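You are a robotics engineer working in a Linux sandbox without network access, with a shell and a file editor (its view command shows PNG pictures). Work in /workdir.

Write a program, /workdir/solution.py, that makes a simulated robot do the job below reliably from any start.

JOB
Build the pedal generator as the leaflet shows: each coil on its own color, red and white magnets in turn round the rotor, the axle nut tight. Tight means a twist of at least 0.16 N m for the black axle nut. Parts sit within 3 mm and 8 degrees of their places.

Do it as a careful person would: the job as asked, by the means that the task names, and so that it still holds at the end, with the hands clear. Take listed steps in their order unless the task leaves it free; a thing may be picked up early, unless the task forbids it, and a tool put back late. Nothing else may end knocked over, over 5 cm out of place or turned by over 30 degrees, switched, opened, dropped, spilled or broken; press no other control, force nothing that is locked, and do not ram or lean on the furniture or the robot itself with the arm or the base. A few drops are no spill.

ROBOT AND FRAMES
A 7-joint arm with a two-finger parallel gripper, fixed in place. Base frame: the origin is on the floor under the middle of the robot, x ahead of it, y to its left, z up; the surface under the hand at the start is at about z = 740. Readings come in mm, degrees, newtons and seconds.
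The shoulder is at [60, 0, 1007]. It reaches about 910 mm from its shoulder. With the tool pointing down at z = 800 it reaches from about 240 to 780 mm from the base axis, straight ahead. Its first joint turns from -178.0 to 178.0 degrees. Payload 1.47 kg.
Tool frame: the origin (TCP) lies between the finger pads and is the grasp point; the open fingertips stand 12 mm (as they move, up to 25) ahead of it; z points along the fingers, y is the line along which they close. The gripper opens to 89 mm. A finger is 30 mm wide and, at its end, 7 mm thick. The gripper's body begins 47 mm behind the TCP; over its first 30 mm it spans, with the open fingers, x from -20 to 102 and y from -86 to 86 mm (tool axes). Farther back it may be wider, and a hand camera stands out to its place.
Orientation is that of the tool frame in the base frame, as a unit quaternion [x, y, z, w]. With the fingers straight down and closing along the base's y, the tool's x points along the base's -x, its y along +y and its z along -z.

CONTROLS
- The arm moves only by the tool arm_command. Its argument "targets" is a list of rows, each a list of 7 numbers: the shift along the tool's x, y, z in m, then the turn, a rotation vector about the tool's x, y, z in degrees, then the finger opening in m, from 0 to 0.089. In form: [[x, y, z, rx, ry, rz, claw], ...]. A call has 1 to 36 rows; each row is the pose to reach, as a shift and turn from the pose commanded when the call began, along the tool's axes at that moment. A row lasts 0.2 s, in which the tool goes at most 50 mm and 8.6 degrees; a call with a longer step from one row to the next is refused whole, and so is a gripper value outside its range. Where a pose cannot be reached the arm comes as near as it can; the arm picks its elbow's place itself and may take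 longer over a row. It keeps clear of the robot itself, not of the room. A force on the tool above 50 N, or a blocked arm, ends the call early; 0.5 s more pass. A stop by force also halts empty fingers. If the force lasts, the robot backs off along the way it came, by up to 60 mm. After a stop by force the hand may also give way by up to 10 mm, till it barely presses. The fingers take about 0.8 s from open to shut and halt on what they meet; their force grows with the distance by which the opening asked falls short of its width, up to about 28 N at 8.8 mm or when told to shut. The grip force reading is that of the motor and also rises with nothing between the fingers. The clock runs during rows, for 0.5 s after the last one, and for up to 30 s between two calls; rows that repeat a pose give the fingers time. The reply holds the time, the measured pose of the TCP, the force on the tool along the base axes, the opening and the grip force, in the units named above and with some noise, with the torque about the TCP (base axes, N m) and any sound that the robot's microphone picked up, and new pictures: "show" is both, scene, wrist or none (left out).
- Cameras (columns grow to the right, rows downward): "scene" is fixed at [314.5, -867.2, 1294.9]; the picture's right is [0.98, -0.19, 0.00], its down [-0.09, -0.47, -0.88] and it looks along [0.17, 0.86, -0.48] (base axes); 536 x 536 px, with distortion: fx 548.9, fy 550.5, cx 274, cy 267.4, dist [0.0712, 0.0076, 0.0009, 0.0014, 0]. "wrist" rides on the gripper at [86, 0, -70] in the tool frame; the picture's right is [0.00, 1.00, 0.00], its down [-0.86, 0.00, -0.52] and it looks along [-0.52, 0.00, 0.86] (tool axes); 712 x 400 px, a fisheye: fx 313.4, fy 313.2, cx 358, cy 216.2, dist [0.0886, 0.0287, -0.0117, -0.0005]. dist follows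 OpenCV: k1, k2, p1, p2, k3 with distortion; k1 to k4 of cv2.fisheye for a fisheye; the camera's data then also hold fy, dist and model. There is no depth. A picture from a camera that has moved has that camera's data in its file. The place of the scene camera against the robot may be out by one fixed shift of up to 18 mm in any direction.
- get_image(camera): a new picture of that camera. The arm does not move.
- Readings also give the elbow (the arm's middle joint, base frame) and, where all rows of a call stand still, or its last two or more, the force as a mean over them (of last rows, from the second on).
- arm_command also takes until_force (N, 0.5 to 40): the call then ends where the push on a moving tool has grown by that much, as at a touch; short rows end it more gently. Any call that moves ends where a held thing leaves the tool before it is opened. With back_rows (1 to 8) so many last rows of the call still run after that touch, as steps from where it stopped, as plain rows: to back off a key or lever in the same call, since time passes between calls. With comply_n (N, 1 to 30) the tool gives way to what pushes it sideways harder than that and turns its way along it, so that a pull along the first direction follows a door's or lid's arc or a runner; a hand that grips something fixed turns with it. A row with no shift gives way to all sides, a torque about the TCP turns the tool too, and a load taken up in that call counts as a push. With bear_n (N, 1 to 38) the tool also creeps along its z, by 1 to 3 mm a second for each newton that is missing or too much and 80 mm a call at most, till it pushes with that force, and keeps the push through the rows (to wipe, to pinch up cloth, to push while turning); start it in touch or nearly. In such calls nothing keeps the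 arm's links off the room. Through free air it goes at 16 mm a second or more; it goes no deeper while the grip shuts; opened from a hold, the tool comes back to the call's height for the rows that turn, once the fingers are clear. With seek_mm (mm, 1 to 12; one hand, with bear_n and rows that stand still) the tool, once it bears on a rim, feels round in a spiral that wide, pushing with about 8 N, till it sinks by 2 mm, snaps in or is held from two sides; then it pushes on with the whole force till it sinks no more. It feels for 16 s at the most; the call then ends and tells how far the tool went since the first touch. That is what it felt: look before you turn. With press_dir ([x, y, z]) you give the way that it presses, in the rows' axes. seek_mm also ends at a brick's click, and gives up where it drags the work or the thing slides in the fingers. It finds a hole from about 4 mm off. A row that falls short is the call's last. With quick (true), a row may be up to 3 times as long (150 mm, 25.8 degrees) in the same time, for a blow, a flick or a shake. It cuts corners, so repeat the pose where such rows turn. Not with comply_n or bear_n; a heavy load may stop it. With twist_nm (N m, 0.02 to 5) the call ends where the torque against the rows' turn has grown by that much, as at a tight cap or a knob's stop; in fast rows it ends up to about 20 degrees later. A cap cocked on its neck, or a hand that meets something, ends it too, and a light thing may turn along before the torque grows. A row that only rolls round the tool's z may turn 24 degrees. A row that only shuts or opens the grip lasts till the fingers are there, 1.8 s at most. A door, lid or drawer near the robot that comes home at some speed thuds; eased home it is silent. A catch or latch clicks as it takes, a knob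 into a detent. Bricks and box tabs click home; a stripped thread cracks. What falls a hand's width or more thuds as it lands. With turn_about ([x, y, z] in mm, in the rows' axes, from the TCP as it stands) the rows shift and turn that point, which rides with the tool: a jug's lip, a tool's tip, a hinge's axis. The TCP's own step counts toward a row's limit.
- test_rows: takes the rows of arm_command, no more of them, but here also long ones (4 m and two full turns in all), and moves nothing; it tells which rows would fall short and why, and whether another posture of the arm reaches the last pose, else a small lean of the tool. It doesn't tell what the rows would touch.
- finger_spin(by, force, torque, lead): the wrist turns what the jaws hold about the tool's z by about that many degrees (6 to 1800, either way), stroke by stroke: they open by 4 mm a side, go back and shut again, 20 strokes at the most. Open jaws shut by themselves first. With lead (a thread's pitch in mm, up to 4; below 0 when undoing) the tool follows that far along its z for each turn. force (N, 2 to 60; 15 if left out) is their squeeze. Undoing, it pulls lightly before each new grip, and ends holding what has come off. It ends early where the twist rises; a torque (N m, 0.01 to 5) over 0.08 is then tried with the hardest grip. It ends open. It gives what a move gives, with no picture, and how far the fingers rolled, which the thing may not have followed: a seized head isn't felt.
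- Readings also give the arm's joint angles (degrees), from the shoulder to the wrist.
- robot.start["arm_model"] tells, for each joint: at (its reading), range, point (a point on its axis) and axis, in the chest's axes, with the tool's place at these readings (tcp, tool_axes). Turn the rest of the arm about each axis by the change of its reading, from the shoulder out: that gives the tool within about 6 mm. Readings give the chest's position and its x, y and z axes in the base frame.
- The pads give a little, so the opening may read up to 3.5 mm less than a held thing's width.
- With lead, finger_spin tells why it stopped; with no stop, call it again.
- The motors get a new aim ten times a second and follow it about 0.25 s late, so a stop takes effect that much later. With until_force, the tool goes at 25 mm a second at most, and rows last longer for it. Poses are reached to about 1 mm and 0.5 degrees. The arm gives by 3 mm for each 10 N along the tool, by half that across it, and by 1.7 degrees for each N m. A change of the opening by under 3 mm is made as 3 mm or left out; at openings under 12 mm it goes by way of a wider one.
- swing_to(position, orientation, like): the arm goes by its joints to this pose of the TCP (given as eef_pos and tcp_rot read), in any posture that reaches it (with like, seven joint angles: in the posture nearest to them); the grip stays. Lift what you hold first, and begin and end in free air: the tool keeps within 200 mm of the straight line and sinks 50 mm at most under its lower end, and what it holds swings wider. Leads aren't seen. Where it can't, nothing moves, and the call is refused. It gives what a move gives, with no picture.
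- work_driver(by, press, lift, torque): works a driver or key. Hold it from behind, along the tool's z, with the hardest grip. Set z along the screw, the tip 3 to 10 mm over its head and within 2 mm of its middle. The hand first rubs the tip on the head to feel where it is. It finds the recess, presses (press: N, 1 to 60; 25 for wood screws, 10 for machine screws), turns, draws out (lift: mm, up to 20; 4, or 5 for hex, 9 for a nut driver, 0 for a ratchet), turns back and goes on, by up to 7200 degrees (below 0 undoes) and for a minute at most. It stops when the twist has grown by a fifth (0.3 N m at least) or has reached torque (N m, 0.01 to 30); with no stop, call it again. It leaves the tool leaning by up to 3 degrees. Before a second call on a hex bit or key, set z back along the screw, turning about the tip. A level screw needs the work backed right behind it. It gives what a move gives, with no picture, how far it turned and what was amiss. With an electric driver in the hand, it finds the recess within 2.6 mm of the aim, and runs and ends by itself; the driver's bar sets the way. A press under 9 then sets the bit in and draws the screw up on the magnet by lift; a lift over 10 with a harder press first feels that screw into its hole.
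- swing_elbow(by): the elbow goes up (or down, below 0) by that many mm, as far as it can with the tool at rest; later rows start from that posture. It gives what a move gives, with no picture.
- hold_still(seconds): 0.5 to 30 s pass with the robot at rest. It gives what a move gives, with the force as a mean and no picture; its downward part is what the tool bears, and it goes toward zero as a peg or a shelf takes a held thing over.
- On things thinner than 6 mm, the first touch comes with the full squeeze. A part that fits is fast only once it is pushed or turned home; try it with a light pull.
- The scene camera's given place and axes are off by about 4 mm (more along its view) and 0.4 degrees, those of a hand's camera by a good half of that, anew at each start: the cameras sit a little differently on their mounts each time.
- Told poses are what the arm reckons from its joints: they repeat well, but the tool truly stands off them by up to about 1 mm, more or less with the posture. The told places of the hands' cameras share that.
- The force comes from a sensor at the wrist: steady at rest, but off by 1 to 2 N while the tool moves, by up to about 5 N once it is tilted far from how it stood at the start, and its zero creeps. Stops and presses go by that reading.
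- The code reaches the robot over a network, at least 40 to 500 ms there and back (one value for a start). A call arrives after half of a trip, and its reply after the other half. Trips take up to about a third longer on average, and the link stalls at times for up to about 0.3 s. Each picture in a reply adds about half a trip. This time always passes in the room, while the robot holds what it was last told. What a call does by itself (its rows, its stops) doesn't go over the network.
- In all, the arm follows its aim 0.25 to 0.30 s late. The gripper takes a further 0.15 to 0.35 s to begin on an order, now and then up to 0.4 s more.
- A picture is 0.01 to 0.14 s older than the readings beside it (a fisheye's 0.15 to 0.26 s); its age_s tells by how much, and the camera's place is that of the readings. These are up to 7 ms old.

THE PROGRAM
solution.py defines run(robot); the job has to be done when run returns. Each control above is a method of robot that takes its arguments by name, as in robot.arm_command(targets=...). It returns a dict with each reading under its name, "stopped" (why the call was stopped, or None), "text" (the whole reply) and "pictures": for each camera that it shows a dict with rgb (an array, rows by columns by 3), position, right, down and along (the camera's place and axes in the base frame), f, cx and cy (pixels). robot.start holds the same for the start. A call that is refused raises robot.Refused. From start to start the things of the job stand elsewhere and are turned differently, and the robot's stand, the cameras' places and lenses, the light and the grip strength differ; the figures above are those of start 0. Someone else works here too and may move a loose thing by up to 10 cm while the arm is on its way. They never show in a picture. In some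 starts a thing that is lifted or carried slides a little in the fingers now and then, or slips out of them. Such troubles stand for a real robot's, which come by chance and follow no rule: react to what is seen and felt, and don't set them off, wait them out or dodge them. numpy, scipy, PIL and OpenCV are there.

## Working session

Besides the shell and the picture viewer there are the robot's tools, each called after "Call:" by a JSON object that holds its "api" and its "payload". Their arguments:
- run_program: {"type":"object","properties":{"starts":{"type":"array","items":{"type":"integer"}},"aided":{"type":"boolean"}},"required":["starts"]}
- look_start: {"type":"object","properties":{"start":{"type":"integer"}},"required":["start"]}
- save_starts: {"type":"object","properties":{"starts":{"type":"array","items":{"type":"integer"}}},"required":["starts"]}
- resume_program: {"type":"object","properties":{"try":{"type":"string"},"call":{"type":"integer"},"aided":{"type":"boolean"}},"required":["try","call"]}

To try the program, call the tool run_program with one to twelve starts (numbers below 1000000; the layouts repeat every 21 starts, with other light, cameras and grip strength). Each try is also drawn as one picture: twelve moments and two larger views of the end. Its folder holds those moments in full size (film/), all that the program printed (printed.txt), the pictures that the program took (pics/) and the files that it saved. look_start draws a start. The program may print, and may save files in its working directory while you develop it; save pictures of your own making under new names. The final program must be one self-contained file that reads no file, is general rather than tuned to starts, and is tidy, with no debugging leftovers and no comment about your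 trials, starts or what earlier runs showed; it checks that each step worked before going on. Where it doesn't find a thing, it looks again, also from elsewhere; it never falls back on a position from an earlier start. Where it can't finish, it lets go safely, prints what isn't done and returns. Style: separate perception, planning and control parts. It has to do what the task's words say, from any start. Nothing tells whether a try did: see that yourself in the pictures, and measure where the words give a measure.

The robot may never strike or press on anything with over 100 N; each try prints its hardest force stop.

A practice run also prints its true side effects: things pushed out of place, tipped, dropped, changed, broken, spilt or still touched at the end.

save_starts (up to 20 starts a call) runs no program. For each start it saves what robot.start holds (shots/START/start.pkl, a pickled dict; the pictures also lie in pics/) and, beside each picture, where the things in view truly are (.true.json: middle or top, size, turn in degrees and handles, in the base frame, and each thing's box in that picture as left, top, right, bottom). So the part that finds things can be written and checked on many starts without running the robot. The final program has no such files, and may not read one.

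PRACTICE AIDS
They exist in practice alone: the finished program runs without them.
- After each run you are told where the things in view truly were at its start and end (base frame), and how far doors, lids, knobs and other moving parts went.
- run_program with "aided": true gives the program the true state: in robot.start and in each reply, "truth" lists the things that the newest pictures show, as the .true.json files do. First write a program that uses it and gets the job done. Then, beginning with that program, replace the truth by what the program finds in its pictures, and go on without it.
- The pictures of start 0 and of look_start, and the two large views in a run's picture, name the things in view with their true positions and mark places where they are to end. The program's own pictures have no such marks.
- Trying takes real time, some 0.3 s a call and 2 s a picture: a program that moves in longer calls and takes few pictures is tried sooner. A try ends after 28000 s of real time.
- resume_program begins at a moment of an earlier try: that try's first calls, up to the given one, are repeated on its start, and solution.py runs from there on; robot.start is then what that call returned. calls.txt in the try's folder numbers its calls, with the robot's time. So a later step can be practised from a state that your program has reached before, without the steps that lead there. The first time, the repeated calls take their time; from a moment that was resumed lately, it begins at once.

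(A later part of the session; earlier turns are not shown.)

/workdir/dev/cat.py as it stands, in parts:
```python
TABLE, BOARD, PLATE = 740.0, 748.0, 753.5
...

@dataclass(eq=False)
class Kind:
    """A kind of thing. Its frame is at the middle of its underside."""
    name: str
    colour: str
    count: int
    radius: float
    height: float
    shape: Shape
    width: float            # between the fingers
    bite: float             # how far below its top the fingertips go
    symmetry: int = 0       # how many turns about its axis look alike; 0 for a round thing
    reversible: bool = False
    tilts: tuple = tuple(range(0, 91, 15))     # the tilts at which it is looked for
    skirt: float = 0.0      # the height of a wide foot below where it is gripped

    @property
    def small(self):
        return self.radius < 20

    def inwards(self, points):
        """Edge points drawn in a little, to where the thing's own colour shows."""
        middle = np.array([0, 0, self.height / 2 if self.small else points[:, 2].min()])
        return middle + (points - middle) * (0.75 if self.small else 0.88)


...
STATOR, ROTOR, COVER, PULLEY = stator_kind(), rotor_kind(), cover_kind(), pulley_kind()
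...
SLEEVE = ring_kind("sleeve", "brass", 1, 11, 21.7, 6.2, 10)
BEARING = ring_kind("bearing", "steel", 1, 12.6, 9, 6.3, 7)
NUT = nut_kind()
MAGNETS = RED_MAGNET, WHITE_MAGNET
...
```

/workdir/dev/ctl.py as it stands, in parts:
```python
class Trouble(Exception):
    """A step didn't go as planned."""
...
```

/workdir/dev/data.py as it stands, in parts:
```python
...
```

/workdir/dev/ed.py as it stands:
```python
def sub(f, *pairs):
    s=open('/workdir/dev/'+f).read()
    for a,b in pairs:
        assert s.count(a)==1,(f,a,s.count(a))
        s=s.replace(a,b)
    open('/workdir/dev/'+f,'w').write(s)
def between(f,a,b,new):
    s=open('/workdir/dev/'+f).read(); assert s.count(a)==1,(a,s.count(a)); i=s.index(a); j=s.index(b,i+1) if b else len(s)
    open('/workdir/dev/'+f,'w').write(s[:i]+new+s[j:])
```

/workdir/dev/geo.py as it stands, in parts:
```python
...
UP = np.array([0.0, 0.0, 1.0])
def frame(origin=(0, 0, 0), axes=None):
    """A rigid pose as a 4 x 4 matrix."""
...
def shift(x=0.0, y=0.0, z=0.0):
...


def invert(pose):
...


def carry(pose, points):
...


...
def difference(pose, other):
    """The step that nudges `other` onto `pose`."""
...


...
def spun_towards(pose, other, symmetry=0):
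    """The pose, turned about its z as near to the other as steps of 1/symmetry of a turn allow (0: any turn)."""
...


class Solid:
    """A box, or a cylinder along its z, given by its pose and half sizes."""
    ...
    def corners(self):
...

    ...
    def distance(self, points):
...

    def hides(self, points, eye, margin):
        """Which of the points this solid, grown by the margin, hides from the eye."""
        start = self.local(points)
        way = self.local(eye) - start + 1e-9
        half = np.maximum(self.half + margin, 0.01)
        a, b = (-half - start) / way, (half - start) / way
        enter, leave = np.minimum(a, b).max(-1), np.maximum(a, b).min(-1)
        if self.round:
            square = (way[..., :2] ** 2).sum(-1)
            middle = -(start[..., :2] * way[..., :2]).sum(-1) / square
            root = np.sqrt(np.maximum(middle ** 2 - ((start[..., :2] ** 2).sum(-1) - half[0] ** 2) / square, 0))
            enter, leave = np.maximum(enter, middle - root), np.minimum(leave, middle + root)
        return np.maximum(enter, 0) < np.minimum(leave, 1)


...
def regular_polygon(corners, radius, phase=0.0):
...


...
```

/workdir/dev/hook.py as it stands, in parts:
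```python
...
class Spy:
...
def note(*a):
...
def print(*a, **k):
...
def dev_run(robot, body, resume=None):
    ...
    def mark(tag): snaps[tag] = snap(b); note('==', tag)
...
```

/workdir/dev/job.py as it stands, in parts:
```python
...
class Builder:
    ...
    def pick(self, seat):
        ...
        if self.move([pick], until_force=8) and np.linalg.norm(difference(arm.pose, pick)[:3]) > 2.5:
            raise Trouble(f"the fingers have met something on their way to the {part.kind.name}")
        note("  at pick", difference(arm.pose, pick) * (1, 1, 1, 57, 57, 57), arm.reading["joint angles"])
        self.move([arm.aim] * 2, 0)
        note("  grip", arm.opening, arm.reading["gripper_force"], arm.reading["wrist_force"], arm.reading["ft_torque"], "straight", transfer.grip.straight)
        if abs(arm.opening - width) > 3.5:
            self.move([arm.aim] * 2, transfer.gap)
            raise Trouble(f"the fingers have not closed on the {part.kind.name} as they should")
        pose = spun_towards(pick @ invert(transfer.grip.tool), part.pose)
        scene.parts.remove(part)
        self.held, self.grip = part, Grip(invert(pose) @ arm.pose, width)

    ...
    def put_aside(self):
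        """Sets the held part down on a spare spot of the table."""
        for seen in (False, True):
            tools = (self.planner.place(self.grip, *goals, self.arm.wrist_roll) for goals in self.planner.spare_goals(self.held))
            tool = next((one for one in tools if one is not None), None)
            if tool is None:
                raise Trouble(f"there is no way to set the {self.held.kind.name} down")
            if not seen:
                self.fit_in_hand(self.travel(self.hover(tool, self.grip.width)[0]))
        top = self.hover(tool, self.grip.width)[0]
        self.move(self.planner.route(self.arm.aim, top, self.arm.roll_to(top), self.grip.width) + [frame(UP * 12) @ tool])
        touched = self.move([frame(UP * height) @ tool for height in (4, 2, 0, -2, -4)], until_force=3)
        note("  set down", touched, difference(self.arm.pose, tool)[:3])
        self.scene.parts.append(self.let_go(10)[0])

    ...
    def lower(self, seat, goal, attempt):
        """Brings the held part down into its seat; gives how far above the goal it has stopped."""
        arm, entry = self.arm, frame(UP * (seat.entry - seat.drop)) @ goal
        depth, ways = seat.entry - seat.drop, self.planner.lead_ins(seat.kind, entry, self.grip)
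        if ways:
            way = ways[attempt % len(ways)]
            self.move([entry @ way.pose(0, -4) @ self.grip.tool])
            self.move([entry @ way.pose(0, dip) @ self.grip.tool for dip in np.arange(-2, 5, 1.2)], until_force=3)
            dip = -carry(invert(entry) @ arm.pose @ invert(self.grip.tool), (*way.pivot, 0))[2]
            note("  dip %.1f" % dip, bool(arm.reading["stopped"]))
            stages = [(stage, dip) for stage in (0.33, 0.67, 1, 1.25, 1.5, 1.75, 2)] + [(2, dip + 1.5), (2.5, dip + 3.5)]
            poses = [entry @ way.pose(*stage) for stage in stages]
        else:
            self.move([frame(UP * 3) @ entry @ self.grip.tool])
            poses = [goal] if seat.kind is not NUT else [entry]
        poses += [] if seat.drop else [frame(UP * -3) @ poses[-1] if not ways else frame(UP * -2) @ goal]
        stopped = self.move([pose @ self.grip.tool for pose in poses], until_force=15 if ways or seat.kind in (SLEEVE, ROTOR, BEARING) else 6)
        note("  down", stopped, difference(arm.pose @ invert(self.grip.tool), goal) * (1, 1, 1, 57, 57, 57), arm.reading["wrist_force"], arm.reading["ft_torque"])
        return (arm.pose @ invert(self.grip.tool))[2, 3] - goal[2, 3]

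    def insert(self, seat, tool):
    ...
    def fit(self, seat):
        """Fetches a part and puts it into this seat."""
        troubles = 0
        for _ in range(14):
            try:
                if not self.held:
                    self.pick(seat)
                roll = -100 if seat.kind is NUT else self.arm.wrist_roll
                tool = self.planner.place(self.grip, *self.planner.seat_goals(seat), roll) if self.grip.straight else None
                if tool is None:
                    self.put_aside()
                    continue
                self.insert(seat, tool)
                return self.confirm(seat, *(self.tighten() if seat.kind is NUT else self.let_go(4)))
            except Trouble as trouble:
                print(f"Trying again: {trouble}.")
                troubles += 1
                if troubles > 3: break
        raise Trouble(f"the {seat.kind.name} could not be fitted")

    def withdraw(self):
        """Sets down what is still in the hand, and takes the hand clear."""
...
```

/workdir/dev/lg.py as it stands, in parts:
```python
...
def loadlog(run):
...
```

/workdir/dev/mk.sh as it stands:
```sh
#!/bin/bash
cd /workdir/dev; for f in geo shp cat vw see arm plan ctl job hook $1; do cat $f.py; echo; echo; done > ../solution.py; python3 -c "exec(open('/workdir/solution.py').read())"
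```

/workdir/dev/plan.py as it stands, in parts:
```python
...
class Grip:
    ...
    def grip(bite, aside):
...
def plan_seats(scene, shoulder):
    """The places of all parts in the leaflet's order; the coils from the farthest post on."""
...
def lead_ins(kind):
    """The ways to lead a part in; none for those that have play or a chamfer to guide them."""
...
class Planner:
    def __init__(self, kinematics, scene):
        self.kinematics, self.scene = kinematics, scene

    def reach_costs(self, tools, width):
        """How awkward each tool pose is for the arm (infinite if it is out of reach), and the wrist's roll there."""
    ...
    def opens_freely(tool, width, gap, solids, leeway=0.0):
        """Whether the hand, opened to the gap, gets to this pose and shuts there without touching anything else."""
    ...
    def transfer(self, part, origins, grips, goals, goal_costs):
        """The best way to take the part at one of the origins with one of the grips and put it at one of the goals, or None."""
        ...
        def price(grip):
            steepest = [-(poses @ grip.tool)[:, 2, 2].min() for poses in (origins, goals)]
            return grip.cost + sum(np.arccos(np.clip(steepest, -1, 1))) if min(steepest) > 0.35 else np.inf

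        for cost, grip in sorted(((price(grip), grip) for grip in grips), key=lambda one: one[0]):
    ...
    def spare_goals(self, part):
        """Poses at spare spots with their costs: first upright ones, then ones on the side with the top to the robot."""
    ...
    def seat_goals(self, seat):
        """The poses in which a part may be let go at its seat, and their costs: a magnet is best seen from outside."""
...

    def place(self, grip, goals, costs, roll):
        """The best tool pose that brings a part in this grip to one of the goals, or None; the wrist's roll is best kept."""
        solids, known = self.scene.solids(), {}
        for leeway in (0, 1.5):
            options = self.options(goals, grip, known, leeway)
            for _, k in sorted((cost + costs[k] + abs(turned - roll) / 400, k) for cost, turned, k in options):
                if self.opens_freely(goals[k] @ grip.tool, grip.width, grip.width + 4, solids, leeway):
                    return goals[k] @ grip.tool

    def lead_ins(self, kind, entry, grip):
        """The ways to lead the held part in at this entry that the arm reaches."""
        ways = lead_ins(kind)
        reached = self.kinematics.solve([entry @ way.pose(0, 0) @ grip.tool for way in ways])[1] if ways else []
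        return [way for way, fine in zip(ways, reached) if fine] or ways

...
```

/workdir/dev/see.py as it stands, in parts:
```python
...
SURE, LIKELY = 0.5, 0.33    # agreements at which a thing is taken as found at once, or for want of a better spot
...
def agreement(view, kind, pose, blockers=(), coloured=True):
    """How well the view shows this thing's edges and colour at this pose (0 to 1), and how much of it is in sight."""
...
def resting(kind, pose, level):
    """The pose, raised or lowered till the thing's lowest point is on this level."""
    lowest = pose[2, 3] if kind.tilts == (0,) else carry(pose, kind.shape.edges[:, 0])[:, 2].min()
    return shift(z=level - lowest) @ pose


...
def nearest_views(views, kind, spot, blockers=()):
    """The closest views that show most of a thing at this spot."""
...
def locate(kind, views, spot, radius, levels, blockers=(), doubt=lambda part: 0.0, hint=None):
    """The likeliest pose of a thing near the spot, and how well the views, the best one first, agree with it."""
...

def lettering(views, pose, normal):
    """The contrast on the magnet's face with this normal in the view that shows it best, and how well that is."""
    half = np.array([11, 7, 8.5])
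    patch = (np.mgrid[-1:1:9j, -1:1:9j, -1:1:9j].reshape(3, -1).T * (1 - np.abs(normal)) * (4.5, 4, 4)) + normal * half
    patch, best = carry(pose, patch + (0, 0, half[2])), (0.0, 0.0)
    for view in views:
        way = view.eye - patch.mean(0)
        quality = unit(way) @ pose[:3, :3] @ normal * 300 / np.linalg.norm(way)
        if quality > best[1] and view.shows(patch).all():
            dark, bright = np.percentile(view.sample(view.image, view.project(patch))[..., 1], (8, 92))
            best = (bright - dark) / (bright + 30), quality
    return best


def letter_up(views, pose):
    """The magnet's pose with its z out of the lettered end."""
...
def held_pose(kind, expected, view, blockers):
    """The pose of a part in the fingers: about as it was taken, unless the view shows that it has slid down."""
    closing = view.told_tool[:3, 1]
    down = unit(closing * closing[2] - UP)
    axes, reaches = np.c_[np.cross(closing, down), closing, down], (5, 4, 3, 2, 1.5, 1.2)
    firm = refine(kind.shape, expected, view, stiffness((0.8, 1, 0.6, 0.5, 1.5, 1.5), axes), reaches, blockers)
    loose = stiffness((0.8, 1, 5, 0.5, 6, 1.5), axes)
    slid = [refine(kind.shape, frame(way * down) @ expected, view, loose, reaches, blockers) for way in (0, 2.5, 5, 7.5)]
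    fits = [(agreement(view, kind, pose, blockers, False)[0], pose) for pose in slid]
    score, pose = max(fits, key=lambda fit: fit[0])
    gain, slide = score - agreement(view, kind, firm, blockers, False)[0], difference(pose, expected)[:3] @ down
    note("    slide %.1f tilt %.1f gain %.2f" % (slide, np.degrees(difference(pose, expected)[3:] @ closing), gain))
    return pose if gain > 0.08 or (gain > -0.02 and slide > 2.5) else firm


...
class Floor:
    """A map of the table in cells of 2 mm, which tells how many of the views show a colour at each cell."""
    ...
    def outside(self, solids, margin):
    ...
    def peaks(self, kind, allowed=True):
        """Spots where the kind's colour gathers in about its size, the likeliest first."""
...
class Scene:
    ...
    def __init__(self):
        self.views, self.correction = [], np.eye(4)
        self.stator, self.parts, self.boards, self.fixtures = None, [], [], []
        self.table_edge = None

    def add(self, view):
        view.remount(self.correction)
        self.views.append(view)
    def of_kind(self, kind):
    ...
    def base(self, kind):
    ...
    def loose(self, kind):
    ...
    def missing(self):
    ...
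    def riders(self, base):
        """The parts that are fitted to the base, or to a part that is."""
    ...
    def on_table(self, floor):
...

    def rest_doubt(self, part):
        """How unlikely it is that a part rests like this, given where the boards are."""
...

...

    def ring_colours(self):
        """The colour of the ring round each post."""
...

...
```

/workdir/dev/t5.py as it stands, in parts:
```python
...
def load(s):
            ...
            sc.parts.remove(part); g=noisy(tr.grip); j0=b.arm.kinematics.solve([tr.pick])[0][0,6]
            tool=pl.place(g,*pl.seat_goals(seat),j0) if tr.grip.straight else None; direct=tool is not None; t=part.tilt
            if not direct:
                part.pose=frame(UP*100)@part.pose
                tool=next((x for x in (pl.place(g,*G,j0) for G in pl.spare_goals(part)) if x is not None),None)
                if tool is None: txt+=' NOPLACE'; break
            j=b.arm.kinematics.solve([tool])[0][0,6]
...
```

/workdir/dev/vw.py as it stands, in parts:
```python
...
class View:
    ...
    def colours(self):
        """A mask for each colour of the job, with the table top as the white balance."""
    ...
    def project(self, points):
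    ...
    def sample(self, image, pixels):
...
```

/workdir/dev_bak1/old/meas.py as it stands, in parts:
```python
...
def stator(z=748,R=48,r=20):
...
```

```bash
cd /workdir; sed -n 122,184p runs/024_start36/notes.txt | cut -c1-170 | head -36; python3 - <<'E'
import sys; sys.path.insert(0,'/workdir/dev')
from lg import *
b,L=loadlog('024')
H=[h for h in L['hands'] if h[1]=='red magnet'][-4:]
for k,n,before,after,true in H:
    v=b.scene.views[k]; v2=b.scene.views[k+1]
    print(k, np.round(v.told_tool,2)[:3], np.round(before,2)[:3], sep='\n')
    print('after release', np.round(v2.told_tool,2)[:3])
E
```

```text
88 191 == 6
88 191 sleeve
89 196 refit sleeve [-0.51 -1.01 -0.  ] tilt 90>90 score 0.48 1.00
91 200   at pick [-0.06 -0.1   0.15  0.07  0.28  0.28] [ 70.8  29.8 -52.7 132.8  -8.2  38.2 -65.7]
92 201   grip 21.7 24.8 [-0.3 -0.2 -0.1] [ 0.01 -0.04  0.02] straight False
93 204     slide 0.2 tilt 1.2 gain 0.01
93 204   in hand [-0.15  0.28  0.11  0.14  0.72  0.23] 0.53 1.00
93 204     truth-before [ 0.04 -0.1  -0.43] truth-fit [ 0.26 -0.43 -0.43] brass axle sleeve 90 90
95 208 STOP: stopped in row 5: the force on the tool changed by as much as was asked; the commanded pose now lies on the row's line, as far along as the tool got
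95 208   set down True [ 0.58  0.41 -0.14]
98 216 refit sleeve [-0.2  -1.16  0.14] tilt 90>90 score 0.43 1.00
100 220   at pick [-0.17 -0.08 -0.35  0.01  0.12 -0.26] [ 65.6  37.8 -47.7 113.7  49.   74.9  14.2]
101 222   grip 21.7 24.7 [ 0.  -0.4  0.3] [ 0.02  0.   -0.02] straight False
102 225     slide 0.2 tilt 1.6 gain 0.02
102 225   in hand [-0.2   0.53  0.02  0.21  0.71  0.37] 0.40 1.00
102 225     truth-before [-0.21 -0.57  0.24] truth-fit [ 0.05 -1.18  0.33] brass axle sleeve 90 89
104 228   set down True [-0.09  0.32  0.56]
107 234 refit sleeve [-1.22  0.09 -0.59] tilt 90>90 score 0.50 1.00
109 238   at pick [ 0.56 -0.17  0.68  0.15  0.07  0.08] [ 131.6  -34.1 -113.7  145.9   33.7   16.    64.6]
110 240   grip 22.0 25.0 [ 0.3 -0.5  0.1] [0.01 0.04 0.01] straight False
111 242     slide -0.7 tilt -0.4 gain 0.03
111 242   in hand [-0.15  0.43  0.01  0.22  0.12  0.27] 0.30 1.00
111 242     truth-before [-0.25 -0.76 -0.12] truth-fit [-0.09 -1.26 -0.11] brass axle sleeve 90 90
113 245   set down True [ 0.2  -0.3  -0.15]
116 250 refit sleeve [5.94 0.28 0.18] tilt 90>90 score 0.50 1.00
118 255   at pick [-0.09  0.08  0.38  0.05 -0.04  0.1 ] [ 134.2  -32.2 -115.3  145.    40.9   16.2   60.5]
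119 256   grip 21.7 25.0 [ 0.2 -0.2  0.4] [-0.04  0.01  0.  ] straight False
120 258     slide -0.7 tilt -1.9 gain 0.02
120 258   in hand [-0.16  0.65  0.07  0.35 -0.01  0.42] 0.32 1.00
120 258     truth-before [-0.61 -0.31 -0.23] truth-fit [-0.46 -1.06 -0.3 ] brass axle sleeve 90 90
122 262   set down True [ 0.34  0.02 -0.06]
125 267 refit sleeve [0.31 0.3  0.1 ] tilt 90>90 score 0.47 1.00
127 271   at pick [-0.01  0.24  0.08  0.12  0.01  0.04] [ 134.8  -31.2 -115.7  145.2   42.9   17.4   58.4]
128 273   grip 21.7 24.6 [-0.2 -0.6 -0.3] [ 0.07 -0.04 -0.06] straight False
129 275     slide -0.5 tilt -1.7 gain 0.01
129 275   in hand [-0.01  0.47  0.11  0.23 -0.28  0.27] 0.29 1.00
121
[[   0.31    0.78    0.54  383.5 ]
 [   0.39   -0.62    0.68 -283.  ]
 [   0.87    0.     -0.49  887.1 ]]
[[  -0.78   -0.6     0.16  394.63]
 [   0.62   -0.76    0.2  -269.73]
 [   0.      0.26    0.97  861.62]]
after release [[   0.14    0.99   -0.04  397.2 ]
 [   0.95   -0.14   -0.26 -255.8 ]
 [  -0.26   -0.     -0.96  886.9 ]]
124
[[   0.31    0.78    0.54  382.9 ]
 [   0.39   -0.62    0.68 -284.2 ]
 [   0.87    0.     -0.5   886.9 ]]
[[   0.78    0.6     0.16  393.92]
 [  -0.62    0.76    0.21 -270.19]
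 [   0.     -0.26    0.97  861.59]]
after release [[   0.14    0.99   -0.04  398.2 ]
 [   0.95   -0.15   -0.26 -253.5 ]
 [  -0.26   -0.     -0.97  887.7 ]]
127
[[   0.31    0.78    0.55  383.7 ]
 [   0.39   -0.63    0.67 -283.9 ]
 [   0.87    0.01   -0.5   887.3 ]]
[[  -0.78   -0.61    0.16  394.64]
 [   0.63   -0.75    0.2  -270.08]
 [  -0.      0.26    0.97  861.2 ]]
after release [[   0.14    0.99   -0.04  398.  ]
 [   0.96   -0.15   -0.25 -254.  ]
 [  -0.26   -0.01   -0.97  887.6 ]]
130
[[   0.31    0.78    0.54  383.9 ]
 [   0.39   -0.63    0.68 -283.9 ]
 [   0.87    0.     -0.5   885.9 ]]
[[  -0.78   -0.61    0.16  394.61]
 [   0.63   -0.75    0.2  -270.28]
 [   0.      0.26    0.97  860.94]]
after release [[   0.14    0.99   -0.04  397.5 ]
 [   0.95   -0.15   -0.27 -256.9 ]
 [  -0.27    0.     -0.96  887.5 ]]
```

```bash
cd /workdir; for r in 021 022 024; do echo $r; grep -A2 "slide" runs/${r}_*/notes.txt | grep -v "^--" | paste - - - | sed 's/  */ /g' | awk '{ if ($4>2 || $8>0.06) print }' | cut -c1-230; done
```

```text
021
022
024
147 310 slide 2.5 tilt -0.9 gain 0.12	147 310 in hand [-1.79 0.31 1.72 0.01 -0.88 0.02] 0.54 1.00	147 310 truth-before [-0.01 0. 0.84] truth-fit [ 1.67 -0.31 -1.01] brass axle sleeve 1 1
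170 358 slide 6.3 tilt 0.2 gain 0.44	170 358 in hand [ 0.3 -0.03 6.3 0.1 0.23 0.07] 0.63 0.84	170 358 truth-before [-0.53 -0.32 6.82] truth-fit [-0.73 -0.34 0.52] magnet rotor 0 0
190 399 slide 2.8 tilt 1.6 gain 0.03	190 399 in hand [-0.1 0.32 2.81 0. 1.62 0.16] 0.46 1.00	190 399 truth-before [-0.49 -0.41 0.4 ] truth-fit [-0.15 -0.73 -2.41] south magnet 0 2
238 506 slide 2.2 tilt 4.1 gain 0.03	238 506 in hand [-0.8 0.41 -0.25 -0.01 0.53 0.37] 0.50 1.00	238 506 truth-before [-0.89 0.33 0.1 ] truth-fit [-0.01 -0.07 0.35] south magnet 0 1
276 600 slide 2.8 tilt 0.4 gain 0.10	276 600 in hand [-2.39 0.01 1.54 -0.04 0.42 0.03] 0.62 1.00	276 600 truth-before [-0.63 -0.1 -0.58] truth-fit [ 1.78 -0.11 -2.06] north magnet 15 15
285 620 slide 2.6 tilt 0.8 gain 0.13	285 620 in hand [-2.12 0.68 1.44 -0.1 0.78 0.12] 0.62 1.00	285 620 truth-before [-0.93 0.67 -0.33] truth-fit [ 1.22 -0.02 -1.66] north magnet 15 14
294 640 slide 2.9 tilt 0.5 gain 0.09	294 640 in hand [-2.18 -0.07 1.97 0.05 0.47 -0.03] 0.59 1.00	294 640 truth-before [-0.39 -1.03 -0.02] truth-fit [ 1.81 -0.96 -1.92] north magnet 15 15
303 660 slide 3.0 tilt 0.2 gain 0.11	303 660 in hand [-2.42 0.14 1.83 -0.04 0.24 0.03] 0.62 1.00	303 660 truth-before [-0.21 -0.75 -0.8 ] truth-fit [ 2.22 -0.89 -2.6 ] north magnet 15 15
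321 702 slide 2.7 tilt 0.3 gain 0.08	321 702 in hand [-2.13 0.17 1.79 -0.07 0.3 0.06] 0.61 1.00	321 702 truth-before [-0.71 -0.23 0.07] truth-fit [ 1.44 -0.41 -1.67] north magnet 15 15
330 722 slide 2.4 tilt 0.4 gain 0.09	330 722 in hand [-2.05 0.48 1.35 -0.24 0.4 0.18] 0.61 1.00	330 722 truth-before [-0.39 0.07 -0.64] truth-fit [ 1.67 -0.43 -1.93] north magnet 15 15
350 773 slide 3.4 tilt 0.3 gain 0.11	350 773 in hand [-2.83 0.6 1.81 -0.16 0.25 0.15] 0.58 1.00	350 773 truth-before [-1. 0.13 -0.13] truth-fit [ 1.84 -0.49 -1.9 ] north magnet 15 15
359 793 slide 2.9 tilt 0.2 gain 0.11	359 793 in hand [-2.58 0.7 1.42 -0.16 0.22 0.15] 0.60 1.00	359 793 truth-before [-0.62 0.4 -0.24] truth-fit [ 1.97 -0.31 -1.63] north magnet 15 15
```

```bash
cd /workdir; cat runs/021_start33/printed.txt | grep -n -B6 -A12 "slipped" | cut -c1-180 | head -60; grep -n "" runs/021_start33/calls.txt | sed -n 88,104p | cut -c1-200; for r in 021 022 024; do tail -5 runs/${r}_*/printed.txt | cut -c1-300; done
```

```text
1-34 90 !! Trying again: the fingers have not closed on the yellow coil as they should.
2-35 92 !! Trying again: the yellow coil isn't where it was.
3:85 196 !! Trying again: the sleeve has slipped out of the fingers.
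4-197 436 !! Trying again: the stator is nowhere to be seen.
5-202 450 !! Trying again: the stator is nowhere to be seen.
6-207 465 !! Trying again: the stator is nowhere to be seen.
7-212 478 !! Trying again: the stator is nowhere to be seen.
8-212 478 !! GAVE UP the red magnet could not be fitted
88:88 205.3 s arm_command
89:89 206.7 s arm_command
90:90 208.5 s arm_command
91:91 212.8 s arm_command
92:92 217.1 s arm_command
93:93 218.7 s arm_command
94:94 220.1 s arm_command
95:95 221.7 s arm_command
96:96 223.6 s arm_command
97:97 226.0 s arm_command
98:98 227.3 s arm_command
99:99 228.7 s arm_command
100:100 230.6 s arm_command
101:101 234.7 s arm_command
102:102 236.5 s arm_command
103:103 237.9 s arm_command
104:104 239.6 s arm_command
197 436 !! Trying again: the stator is nowhere to be seen.
202 450 !! Trying again: the stator is nowhere to be seen.
207 465 !! Trying again: the stator is nowhere to be seen.
212 478 !! Trying again: the stator is nowhere to be seen.
212 478 !! GAVE UP the red magnet could not be fitted
219 522 !! Trying again: there is no way to set the cover down.
219 522 !! Trying again: there is no way to set the cover down.
219 522 !! Trying again: there is no way to set the cover down.
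219 522 !! Trying again: there is no way to set the cover down.
219 522 !! GAVE UP the cover could not be fitted
24 74 !! Trying again: the fingers have not closed on the blue coil as they should.
25 76 !! Trying again: the blue coil isn't where it was.
372 823 !! GAVE UP the red magnet could not be fitted
```

```bash
cd /workdir/dev; python3 - <<'E'
from ed import *
sub('job.py',
("""        pose = spun_towards(pick @ invert(transfer.grip.tool), part.pose)
""","""        pose = pick @ invert(transfer.grip.tool)
        pose = pose if part.kind.small else spun_towards(pose, part.pose)
"""),
("""        for seen in (False, True):
            tools = (self.planner.place(self.grip, *goals, self.arm.wrist_roll) for goals in self.planner.spare_goals(self.held))
            tool = next((one for one in tools if one is not None), None)
            if tool is None:
                raise Trouble(f"there is no way to set the {self.held.kind.name} down")
            if not seen:
""","""        choices = list(self.planner.spare_goals(self.held))
        for seen in (False, True):
            tool = self.planner.place(self.grip, choices, self.arm.wrist_roll)
            if tool is None:
                raise Trouble(f"there is no way to set the {self.held.kind.name} down")
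            if not seen:
                choices.insert(0, (np.array([tool @ invert(self.grip.tool)]), [0]))
"""),
("self.planner.place(self.grip, *self.planner.seat_goals(seat), roll)","self.planner.place(self.grip, [self.planner.seat_goals(seat)], roll)"),
("until_force=15 if ways or seat.kind in (SLEEVE, ROTOR, BEARING) else 6)","until_force=6 if seat.kind is NUT else 15)"),
("""        for _ in range(14):
            try:
""","""        for attempt in range(14):
            self.planner.variety = np.clip(attempt - 2, 0, 2)
            try:
"""))
between('plan.py','    def place(self','    def lead_ins(self','''    def place(self, grip, choices, roll):
        """A tool pose that brings a part in this grip to a goal of the first choice (goals, costs) that has one, or None."""
        solids = self.scene.solids()
        for (goals, costs), leeway in product(choices, (0, 1.5)):
            options = self.options(goals, grip, {}, leeway)
            for _, k in sorted((cost + costs[k] + abs(turned - roll) / 400, k) for cost, turned, k in options):
                if self.opens_freely(goals[k] @ grip.tool, grip.width, grip.width + 4, solids, leeway):
                    return goals[k] @ grip.tool

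''')
sub('plan.py',
("""        self.kinematics, self.scene = kinematics, scene
""","""        self.kinematics, self.scene = kinematics, scene
        self.variety, self.random = 0.0, np.random.default_rng(0)   # a chance cost, so that a failed grip isn't just repeated
"""),
("""            return grip.cost + sum(np.arccos(np.clip(steepest, -1, 1))) if min(steepest) > 0.35 else np.inf
""","""            own = grip.cost + self.variety * self.random.random()
            return own + sum(np.arccos(np.clip(steepest, -1, 1))) if min(steepest) > 0.35 else np.inf
"""))
sub('see.py',("gain > 0.08 or (gain > -0.02 and slide > 2.5)","gain > 0.15 or (gain > 0 and slide > 3.6)"))
sub('t5.py',("pl.place(g,*pl.seat_goals(seat),j0)","pl.place(g,[pl.seat_goals(seat)],j0)"),
("""                part.pose=frame(UP*100)@part.pose
                tool=next((x for x in (pl.place(g,*G,j0) for G in pl.spare_goals(part)) if x is not None),None)
""","""                tool=pl.place(g,list(pl.spare_goals(part)),j0)
"""))
E
cat > r7.py <<'E'
def run(robot):
    def body(b, mark):
        seats = plan_seats(b.scene, b.shoulder)
        b.fit(seats[19]); mark('20'); b.withdraw()
    dev_run(robot, body, ('/workdir/runs/017_start31/log.pkl', '19'))
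E
./mk.sh r7; python3 t5.py 36 38
```

```text
36 7s sleeve R(t90 c1.7 J-42,-146 l30,44 1s); red mag R(t90 c4.0 J119,55 l45,30 1s); white m R(t91 c1.2 J-6,-59 l1,1 1s) R(t90 c2.9 J84,156 l15,60 0s); cover R(t0 c2.6 J-5,2 l16,16 0s); nut R(t38 c1.7 J107,59 l22,17 1s)
38 4s cover R(t6 c2.8 J8,0 l34,40 0s); pulley R(t17 c1.5 J45,65 l1,15 0s)
```

Call:
{"api": "resume_program", "payload": {"try": "017_start31", "call": 240, "aided": true}}

```text
start 31: the program ran to its end; ended at 730 s after 19 calls; force stops 0; side effects: none; picture: runs/025_start31/film.png
truly, at the start (base frame, mm): stator plate middle [542.0, -73.0, 794.0], turned -88.0 degrees; yellow coil middle [555.0, 185.0, 758.0], turned -90.0 degrees; green coil middle [656.0, 142.0, 758.0], turned 2.0 degrees; blue coil middle [630.0, 273.0, 758.0], turned 43.0 degrees; yellow coil middle [371.0, 129.0, 750.0], turned -163.0 degrees; green coil middle [426.0, 140.0, 750.0], turned -7.0 degrees; blue coil middle [501.0, 260.0, 758.0], turned -90.0 degrees; brass axle sleeve middle [452.0, 50.0, 751.0], turned -86.0 degrees; magnet rotor middle [741.0, 273.0, 772.0], turned -96.0 degrees; north magnet middle [566.0, -225.0, 756.0], turned -143.0 degrees; south magnet middle [627.0, -212.0, 756.0], turned -158.0 degrees; north magnet middle [706.0, -268.0, 756.0], turned 169.0 degrees; south magnet middle [493.0, -204.0, 753.0], turned -47.0 degrees; north magnet middle [508.0, -357.0, 756.0], turned 80.0 degrees; south magnet middle [364.0, -237.0, 748.0], turned -22.0 degrees; north magnet middle [351.0, -358.0, 748.0], turned -126.0 degrees
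truly, at the end (base frame, mm): stator plate middle [542.0, -73.0, 794.0], turned -88.0 degrees; yellow coil middle [544.0, -119.0, 763.0], turned -127.0 degrees; blue coil middle [503.0, -98.0, 763.0], turned 179.0 degrees; magnet rotor middle [543.0, -73.0, 800.0], turned -109.0 degrees; south magnet middle [502.0, -93.0, 786.0], turned -154.0 degrees; north magnet middle [527.0, -117.0, 786.0], turned -108.0 degrees; steel keeper disc middle [543.0, -73.0, 802.0], turned -109.0 degrees; teal drive pulley middle [543.0, -73.0, 817.0], turned -169.0 degrees; thrust bearing middle [542.0, -73.0, 830.0], turned 138.0 degrees; black axle nut middle [542.0, -73.0, 843.0], turned 117.0 degrees; coil kit board middle [595.0, 185.0, 744.0], turned -90.0 degrees; magnet kit board middle [611.0, -330.0, 744.0], turned -86.0 degrees; pedal generator leaflet middle [865.0, -65.0, 873.0], turned -90.0 degrees
```

```bash
cd /workdir; cat runs/025_start31/notes.txt | cut -c1-330; cat runs/025_start31/calls.txt | tail -22
```

```text
241 552 refit nut [1.47 2.95 0.  ] tilt 0>0 score 0.65 1.00
243 556   at pick [ 0.04 -0.19 -0.21  0.14  0.08 -0.2 ] [-27.9  40.1   1.8  92.1  -1.4  47.8   2.3]
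244 557   grip 28.9 27.8 [ 0.4 -0.5 -0.6] [0.06 0.05 0.01] straight True
245 561     slide -0.4 tilt 0.6 gain 0.01
245 561   in hand [-0.16  0.59 -0.18  0.04  0.23 -0.  ] 0.45 1.00
245 561     truth-before [ 1.51  1.45 66.54] truth-fit [ 1.7   0.86 66.72] magnet rotor 0 0
245 561   stator [ 0.96  0.66 -0.05] 0.80 0.97 1
248 564   down False [ 0.45  0.02 10.87  0.03 -0.27 -0.15] [-0.5 -0.5  2.9] [0.08 0.12 0.02]
250 572   centre [ 0.18 -0.08  0.  ]
252 635   spin [542.9 -73.2 865.7] : 920.0 strokes: 6
253 698   spin [541.6 -73.2 862.9] : 900.0 strokes: 6
254 723 STOP: the twist at the wrist rose to the torque asked for
254 723   spin [541.9 -71.9 862.3] : 133.0 strokes: 3 stopped: the twist at the wrist rose to the torque asked for
256 725 STOP: stopped in row 3: the torque grew by the amount asked; the commanded pose is now the measured one
256 725   twist True [0.09 0.06 0.04] 29.1
258 729   stator [-0.82 -0.3   0.02] 0.79 0.92 1
258 729   seated [ 0.1  -0.07  0.74  0.05  0.07  0.12] 0.48 1.00
258 729 == 20
238 532.4 s arm_command
239 533.9 s arm_command
240 535.1 s arm_command
241 552.5 s arm_command
242 554.5 s arm_command
243 555.9 s arm_command
244 557.4 s arm_command
245 560.6 s arm_command
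246 562.1 s arm_command
247 563.0 s arm_command
248 564.1 s arm_command
249 569.8 s arm_command
250 571.8 s arm_command
251 572.7 s arm_command
252 635.2 s finger_spin
253 698.2 s finger_spin
254 722.7 s finger_spin
255 724.2 s arm_command
256 725.4 s arm_command
257 727.3 s arm_command
258 728.6 s arm_command
259 730.0 s arm_command
```

View /workdir/runs/025_start31/film.png

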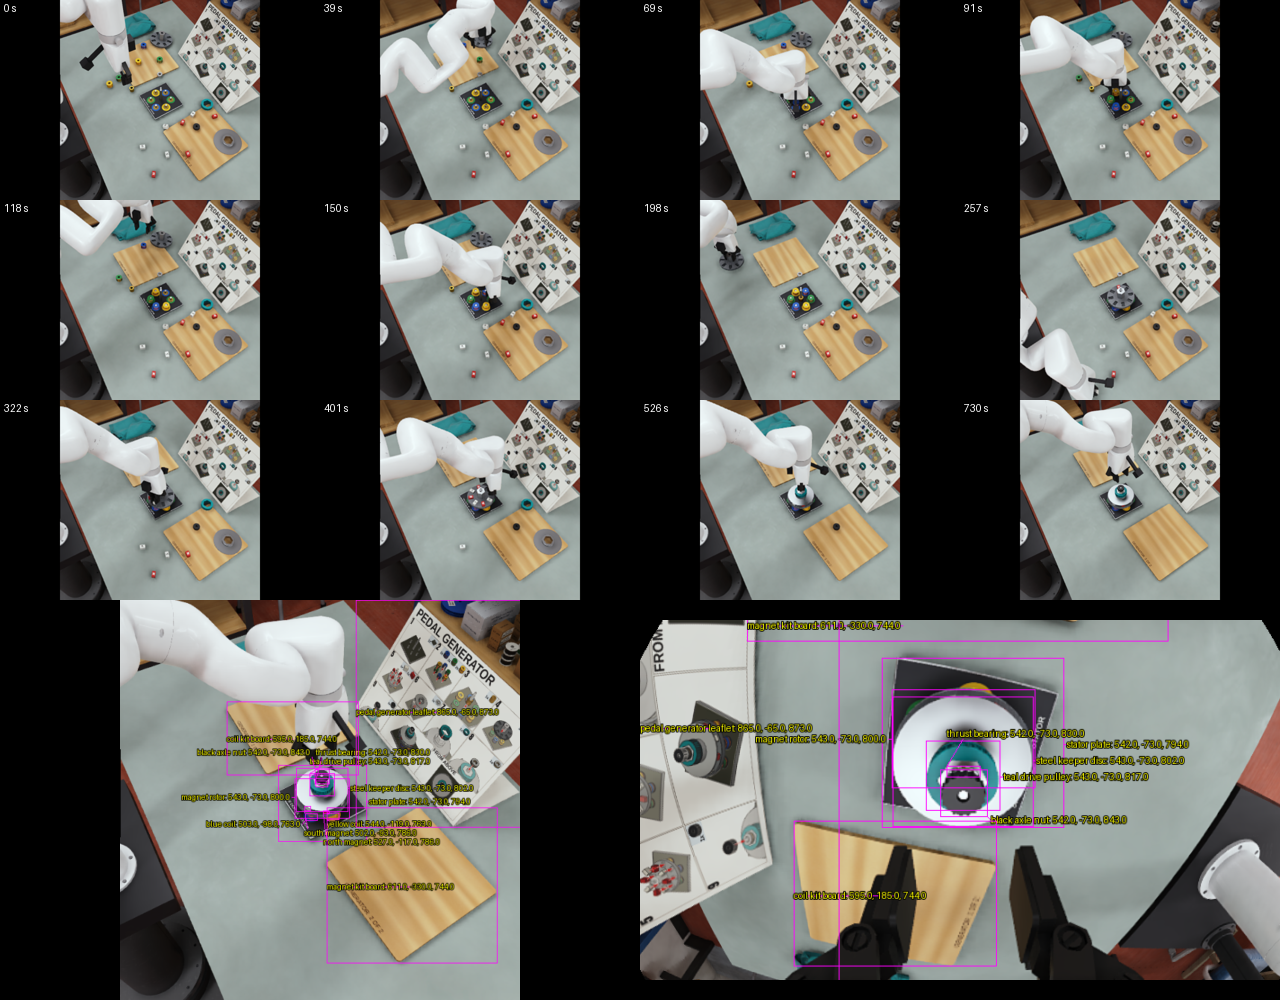

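```bash
cd /workdir; ls -la --time-style=full-iso runs/025_start31 runs/025_start31/pics runs/025_start31/film solution.py dev/r7.py | cut -c30-120; ls -la --time-style=full-iso runs/024_start36/ | cut -c30-120;  ls -la --time-style=full-iso runs/024_start36/pics | sed -n '4p;$p' | cut -c30-120; nproc; uptime
```

```text
8 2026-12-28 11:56:15.058262142 +0000 dev/r7.py
1 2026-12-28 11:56:15.101425673 +0000 solution.py



 4096 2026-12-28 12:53:04.244259184 +0000 .
 4096 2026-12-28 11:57:49.136408062 +0000 ..
 6066 1970-01-01 00:00:00.000000000 +0000 calls.txt
 4096 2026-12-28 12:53:04.224259185 +0000 film
31798 1970-01-01 00:00:00.000000000 +0000 film.png
41290 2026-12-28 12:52:07.112261750 +0000 log.pkl
 1184 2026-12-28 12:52:07.008878892 +0000 notes.txt
 4096 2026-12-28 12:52:03.935790650 +0000 pics
    0 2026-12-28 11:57:49.829321660 +0000 printed.txt
93081 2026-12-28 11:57:49.148780016 +0000 solution.py



96 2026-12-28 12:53:04.224259185 +0000 .
96 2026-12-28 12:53:04.244259184 +0000 ..
89 1970-01-01 00:00:00.000000000 +0000 00_0s.png
52 1970-01-01 00:00:00.000000000 +0000 01_39s.png
37 1970-01-01 00:00:00.000000000 +0000 02_69s.png
00 1970-01-01 00:00:00.000000000 +0000 03_91s.png
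21 1970-01-01 00:00:00.000000000 +0000 04_118s.png
73 1970-01-01 00:00:00.000000000 +0000 05_150s.png
79 1970-01-01 00:00:00.000000000 +0000 06_198s.png
14 1970-01-01 00:00:00.000000000 +0000 07_257s.png
71 1970-01-01 00:00:00.000000000 +0000 08_322s.png
36 1970-01-01 00:00:00.000000000 +0000 09_401s.png
04 1970-01-01 00:00:00.000000000 +0000 10_526s.png
85 1970-01-01 00:00:00.000000000 +0000 11_730s.png



96 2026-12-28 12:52:03.935790650 +0000 .
96 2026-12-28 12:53:04.244259184 +0000 ..
77 1970-01-01 00:00:00.000000000 +0000 284_wrist.json
14 1970-01-01 00:00:00.000000000 +0000 284_wrist.png
77 1970-01-01 00:00:00.000000000 +0000 285_wrist.json
11 1970-01-01 00:00:00.000000000 +0000 285_wrist.png
77 1970-01-01 00:00:00.000000000 +0000 290_wrist.json
42 1970-01-01 00:00:00.000000000 +0000 290_wrist.png
74 1970-01-01 00:00:00.000000000 +0000 305_wrist.json
65 1970-01-01 00:00:00.000000000 +0000 305_wrist.png

  4096 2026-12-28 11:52:47.356421614 +0000 .
  4096 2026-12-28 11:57:49.136408062 +0000 ..
  8804 1970-01-01 00:00:00.000000000 +0000 calls.txt
  4096 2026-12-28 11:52:47.232421620 +0000 film
250808 1970-01-01 00:00:00.000000000 +0000 film.png
256266 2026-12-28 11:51:58.464423810 +0000 log.pkl
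 27117 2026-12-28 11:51:58.330826915 +0000 notes.txt
 12288 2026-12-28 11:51:54.288812417 +0000 pics
   195 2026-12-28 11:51:54.312423996 +0000 printed.txt
 93040 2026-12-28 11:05:52.531823255 +0000 solution.py
73 1970-01-01 00:00:00.000000000 +0000 000_scene.json
37 1970-01-01 00:00:00.000000000 +0000 422_wrist.png
2
 12:56:10 up  6:47,  0 users,  load average: 0.06, 0.02, 0.00
```

```bash
cd /workdir/dev; cp -r /workdir/dev /workdir/dev_bak2; python3 - <<'E'
from ed import *
sub('geo.py',("""    def hides(self, points, eye, margin):""","""    def distance_in_plan(self, points):
        \"\"\"The distance from an upright solid, whatever the points' height.\"\"\"
        return Solid(self.pose, (*self.half[:2], 2000), self.round).distance(points)

    def hides(self, points, eye, margin):"""))
sub('cat.py',("""    @property
    def tilt(self):""","""    @property
    def bottom(self):
        return lowest(self.kind, self.pose)

    @property
    def tilt(self):"""),
("""@dataclass(eq=False)
class Part:""","""def lowest(kind, pose):
    return pose[2, 3] if kind is STATOR else carry(pose, kind.shape.edges[:, 0])[:, 2].min()


@dataclass(eq=False)
class Part:"""))
sub('see.py',("""    lowest = pose[2, 3] if kind.tilts == (0,) else carry(pose, kind.shape.edges[:, 0])[:, 2].min()
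    return shift(z=level - lowest) @ pose
""","""    return shift(z=level - lowest(kind, pose)) @ pose
"""),
("def lettering(views, pose, normal):",'''def triangulate(kind, pose, views, blockers):
    """The pose, moved along the first view's line of sight to where all views agree with it best, and how well they do."""
    def support(one):
        scores, shares = np.array([agreement(view, kind, one, blockers) for view in views]).T
        return np.mean(scores * np.sqrt(shares))

    sight = Part(kind, pose).centre - views[0].eye
    poses = [frame(sight * rise / sight[2]) @ pose for rise in np.arange(-12, 22, 1.2)]
    return max(((one, support(one)) for one in poses), key=lambda fit: fit[1])


def lettering(views, pose, normal):'''),
("""        self.table_edge = None

""","""        self.table_edge = None
        self.misses = []    # parts that weren't where they had been seen

"""))
between('see.py','    def rest_doubt(self','    def ring_colours(self','''    def doubt(self, part):
        """How unlikely it is that a part rests like this, given where the boards are and where it was sought in vain."""
        misses = sum(one.kind is part.kind and np.linalg.norm(one.centre - part.centre) < 12 for one in self.misses)
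        inset = -min(solid.distance_in_plan(part.centre) for solid in self.boards + self.stator.solids[:1])
        if part.bottom > BOARD + 2:
            return 0.05 * misses
        if not part.flat:
            return 0.05 * misses + 0.1 * (inset > 5 or inset < -part.kind.radius - 8)
        return 0.05 * misses + 0.15 * (inset < -3 if part.bottom > BOARD - 1 else inset > 0)

    def lying(self, kind, floor):
        """Likely poses, with their scores, of unknown parts of this kind on the table or a board."""
        known = [solid for part in (self.stator, *self.parts) for solid in part.solids]
        allowed = self.on_table(floor) & floor.outside(known, 4) & floor.outside(self.fixtures, 14)
        found = []
        for spot in floor.peaks(kind, allowed):
            if sum(score > SURE for _, score in found) >= kind.count - len(self.of_kind(kind)):
                break
            blockers = self.blockers(None, spot)
            views = nearest_views(floor.views, kind, spot, blockers)
            found.append(locate(kind, views, spot, 12 if kind.small else 18, (TABLE, BOARD), blockers, self.doubt))
        return found

    def fallen(self, kind, views, shaft):
        """Likely poses, with their scores, of a part that lies on the generator or is stuck at a spot of the shaft."""
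        solids = [solid for part in (self.stator, *self.riders(self.stator)) for solid in part.solids]
        pitch, found = 14 if kind.small else 26, []
        tiles = self.stator.centre + np.mgrid[-104:105:pitch, -104:105:pitch, 0:1].reshape(3, -1).T
        tiles[:, 2] = np.max([(solid.distance_in_plan(tiles) < 0) * solid.corners()[:, 2].max() for solid in solids], 0)
        disc = np.c_[np.vstack([regular_polygon(12, kind.radius * share) for share in (0.4, 0.8)]), np.full(24, kind.height / 2)]
        for spot in (*tiles[tiles[:, 2] > TABLE], *shaft):
            near = nearest_views(views, kind, spot + UP * kind.height / 2, solids)
            if near and near[0].sample(near[0].colours[kind.colour], near[0].project(spot + disc)).mean() > 0.25:
                pose, score = locate(kind, near[:1], spot, 0.75 * pitch, spot[2:], solids)
                if score > LIKELY:
                    found.append(triangulate(kind, pose, views, solids))
        fits = []
        for pose, _ in sorted(found, key=lambda one: -one[1])[:4]:
            part = Part(kind, pose)
            near = nearest_views(views, kind, part.centre, solids)
            if near:
                pose, _ = locate(kind, near, part.centre, 4, [part.bottom], solids, hint=pose)
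                pose, score = triangulate(kind, pose, near, solids)
                fits.append((pose, score - self.doubt(Part(kind, pose))))
                note("  fallen?", Part(kind, pose).centre, "tilt %.0f score %.2f" % (Part(kind, pose).tilt, score))
        return fits

    def find_parts(self, views, low, high, least=LIKELY, fallen=None):
        """Adds the missing parts that these views show; `fallen` holds further likely poses for a kind."""
        floor = Floor(views, low, high, BOARD + 8)
        for kind in self.missing():
            for pose, score in sorted(self.lying(kind, floor) + (fallen or {}).get(kind, []), key=lambda one: -one[1]):
                if score > least and len(self.of_kind(kind)) < kind.count:
                    part = Part(kind, letter_up(views, pose) if kind in MAGNETS else pose, self.views.index(views[0]))
                    if not any(np.linalg.norm(part.centre - other.centre) < (13 if other.base is None or other.kind is kind else 0) for other in self.parts):
                        self.parts.append(part)
                        note("  found", kind.name, part.centre, "tilt %.0f score %.2f" % (part.tilt, score))

    def refit(self, part, view):
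        """Takes a loose part's pose from a new view; tells whether it is still about where it was."""
        views, blockers = self.views[part.since:], self.blockers(part, part.centre)
        others = nearest_views([one for one in views if one is not view], part.kind, part.centre, blockers)
        levels = (TABLE, BOARD) if part.bottom < BOARD + 2 else [part.bottom]
        pose, _ = locate(part.kind, [view] + others[:2], part.centre, 6, levels, blockers, self.doubt, None if part.flat else part.pose)
        score, in_sight = agreement(view, part.kind, pose, blockers)
        note("refit", part.kind.name, Part(part.kind, pose).centre - part.centre, "tilt %.0f>%.0f score %.2f %.2f" % (part.tilt, Part(part.kind, pose).tilt, score, in_sight))
        if score > LIKELY:
            part.pose = letter_up(views, pose) if part.kind in MAGNETS else pose
        return score > LIKELY

    def settle(self, kind, base, place, symmetry):
        """Counts a loose part as fitted if it sits at this place on the base; tells whether one does."""
        for part in self.loose(kind):
            pose = spun_towards(base.pose @ place, part.pose, symmetry)
            step = difference(part.pose, pose)
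            if np.linalg.norm(step[:3]) < 2.5 and np.degrees(np.linalg.norm(step[3:])) < 5:
                part.pose, part.base = pose, base
                return True
        return False

''')
E
grep -n "rest_doubt\|find_parts\|\.find(" *.py | grep -v "^old"; python3 -c "
import pickle
L=pickle.load(open('/workdir/runs/024_start36/log.pkl','rb'))
t=list(L['truths'].values())[-1]; print([x for x in t if 'magnet' in x['name']][-2:])"
```

```text
job.py:85:                scene.find_parts(scene.views[-len(SURVEY):], *WORKSPACE)
job.py:109:            scene.find_parts(scene.views[first:], spot - 250, spot + 250)
job.py:113:        scene.find_parts(scene.views[first:], *WORKSPACE)
see.py:460:    def find_parts(self, views, low, high, least=LIKELY, fallen=None):
t2.py:4:    sc.calibrate(np.array(T[0]['centre'])); sc.map_table(); sc.find_parts(vs,*WORKSPACE); sc.dm=difference(sc.correction,np.eye(4))*[1,1,1,57,57,57]
[{'name': 'south magnet', 'centre': [554.0, -103.0, 786.0], 'size': [22.0, 14.0, 17.0], 'yaw': -59.0, 'tilt': 0, 'foot_top_z': [777.0, 795.0]}, {'name': 'north magnet', 'centre': [520.0, -108.0, 786.0], 'size': [22.0, 14.0, 17.0], 'yaw': 76.0, 'tilt': 0, 'foot_top_z': [777.0, 794.0]}]
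```

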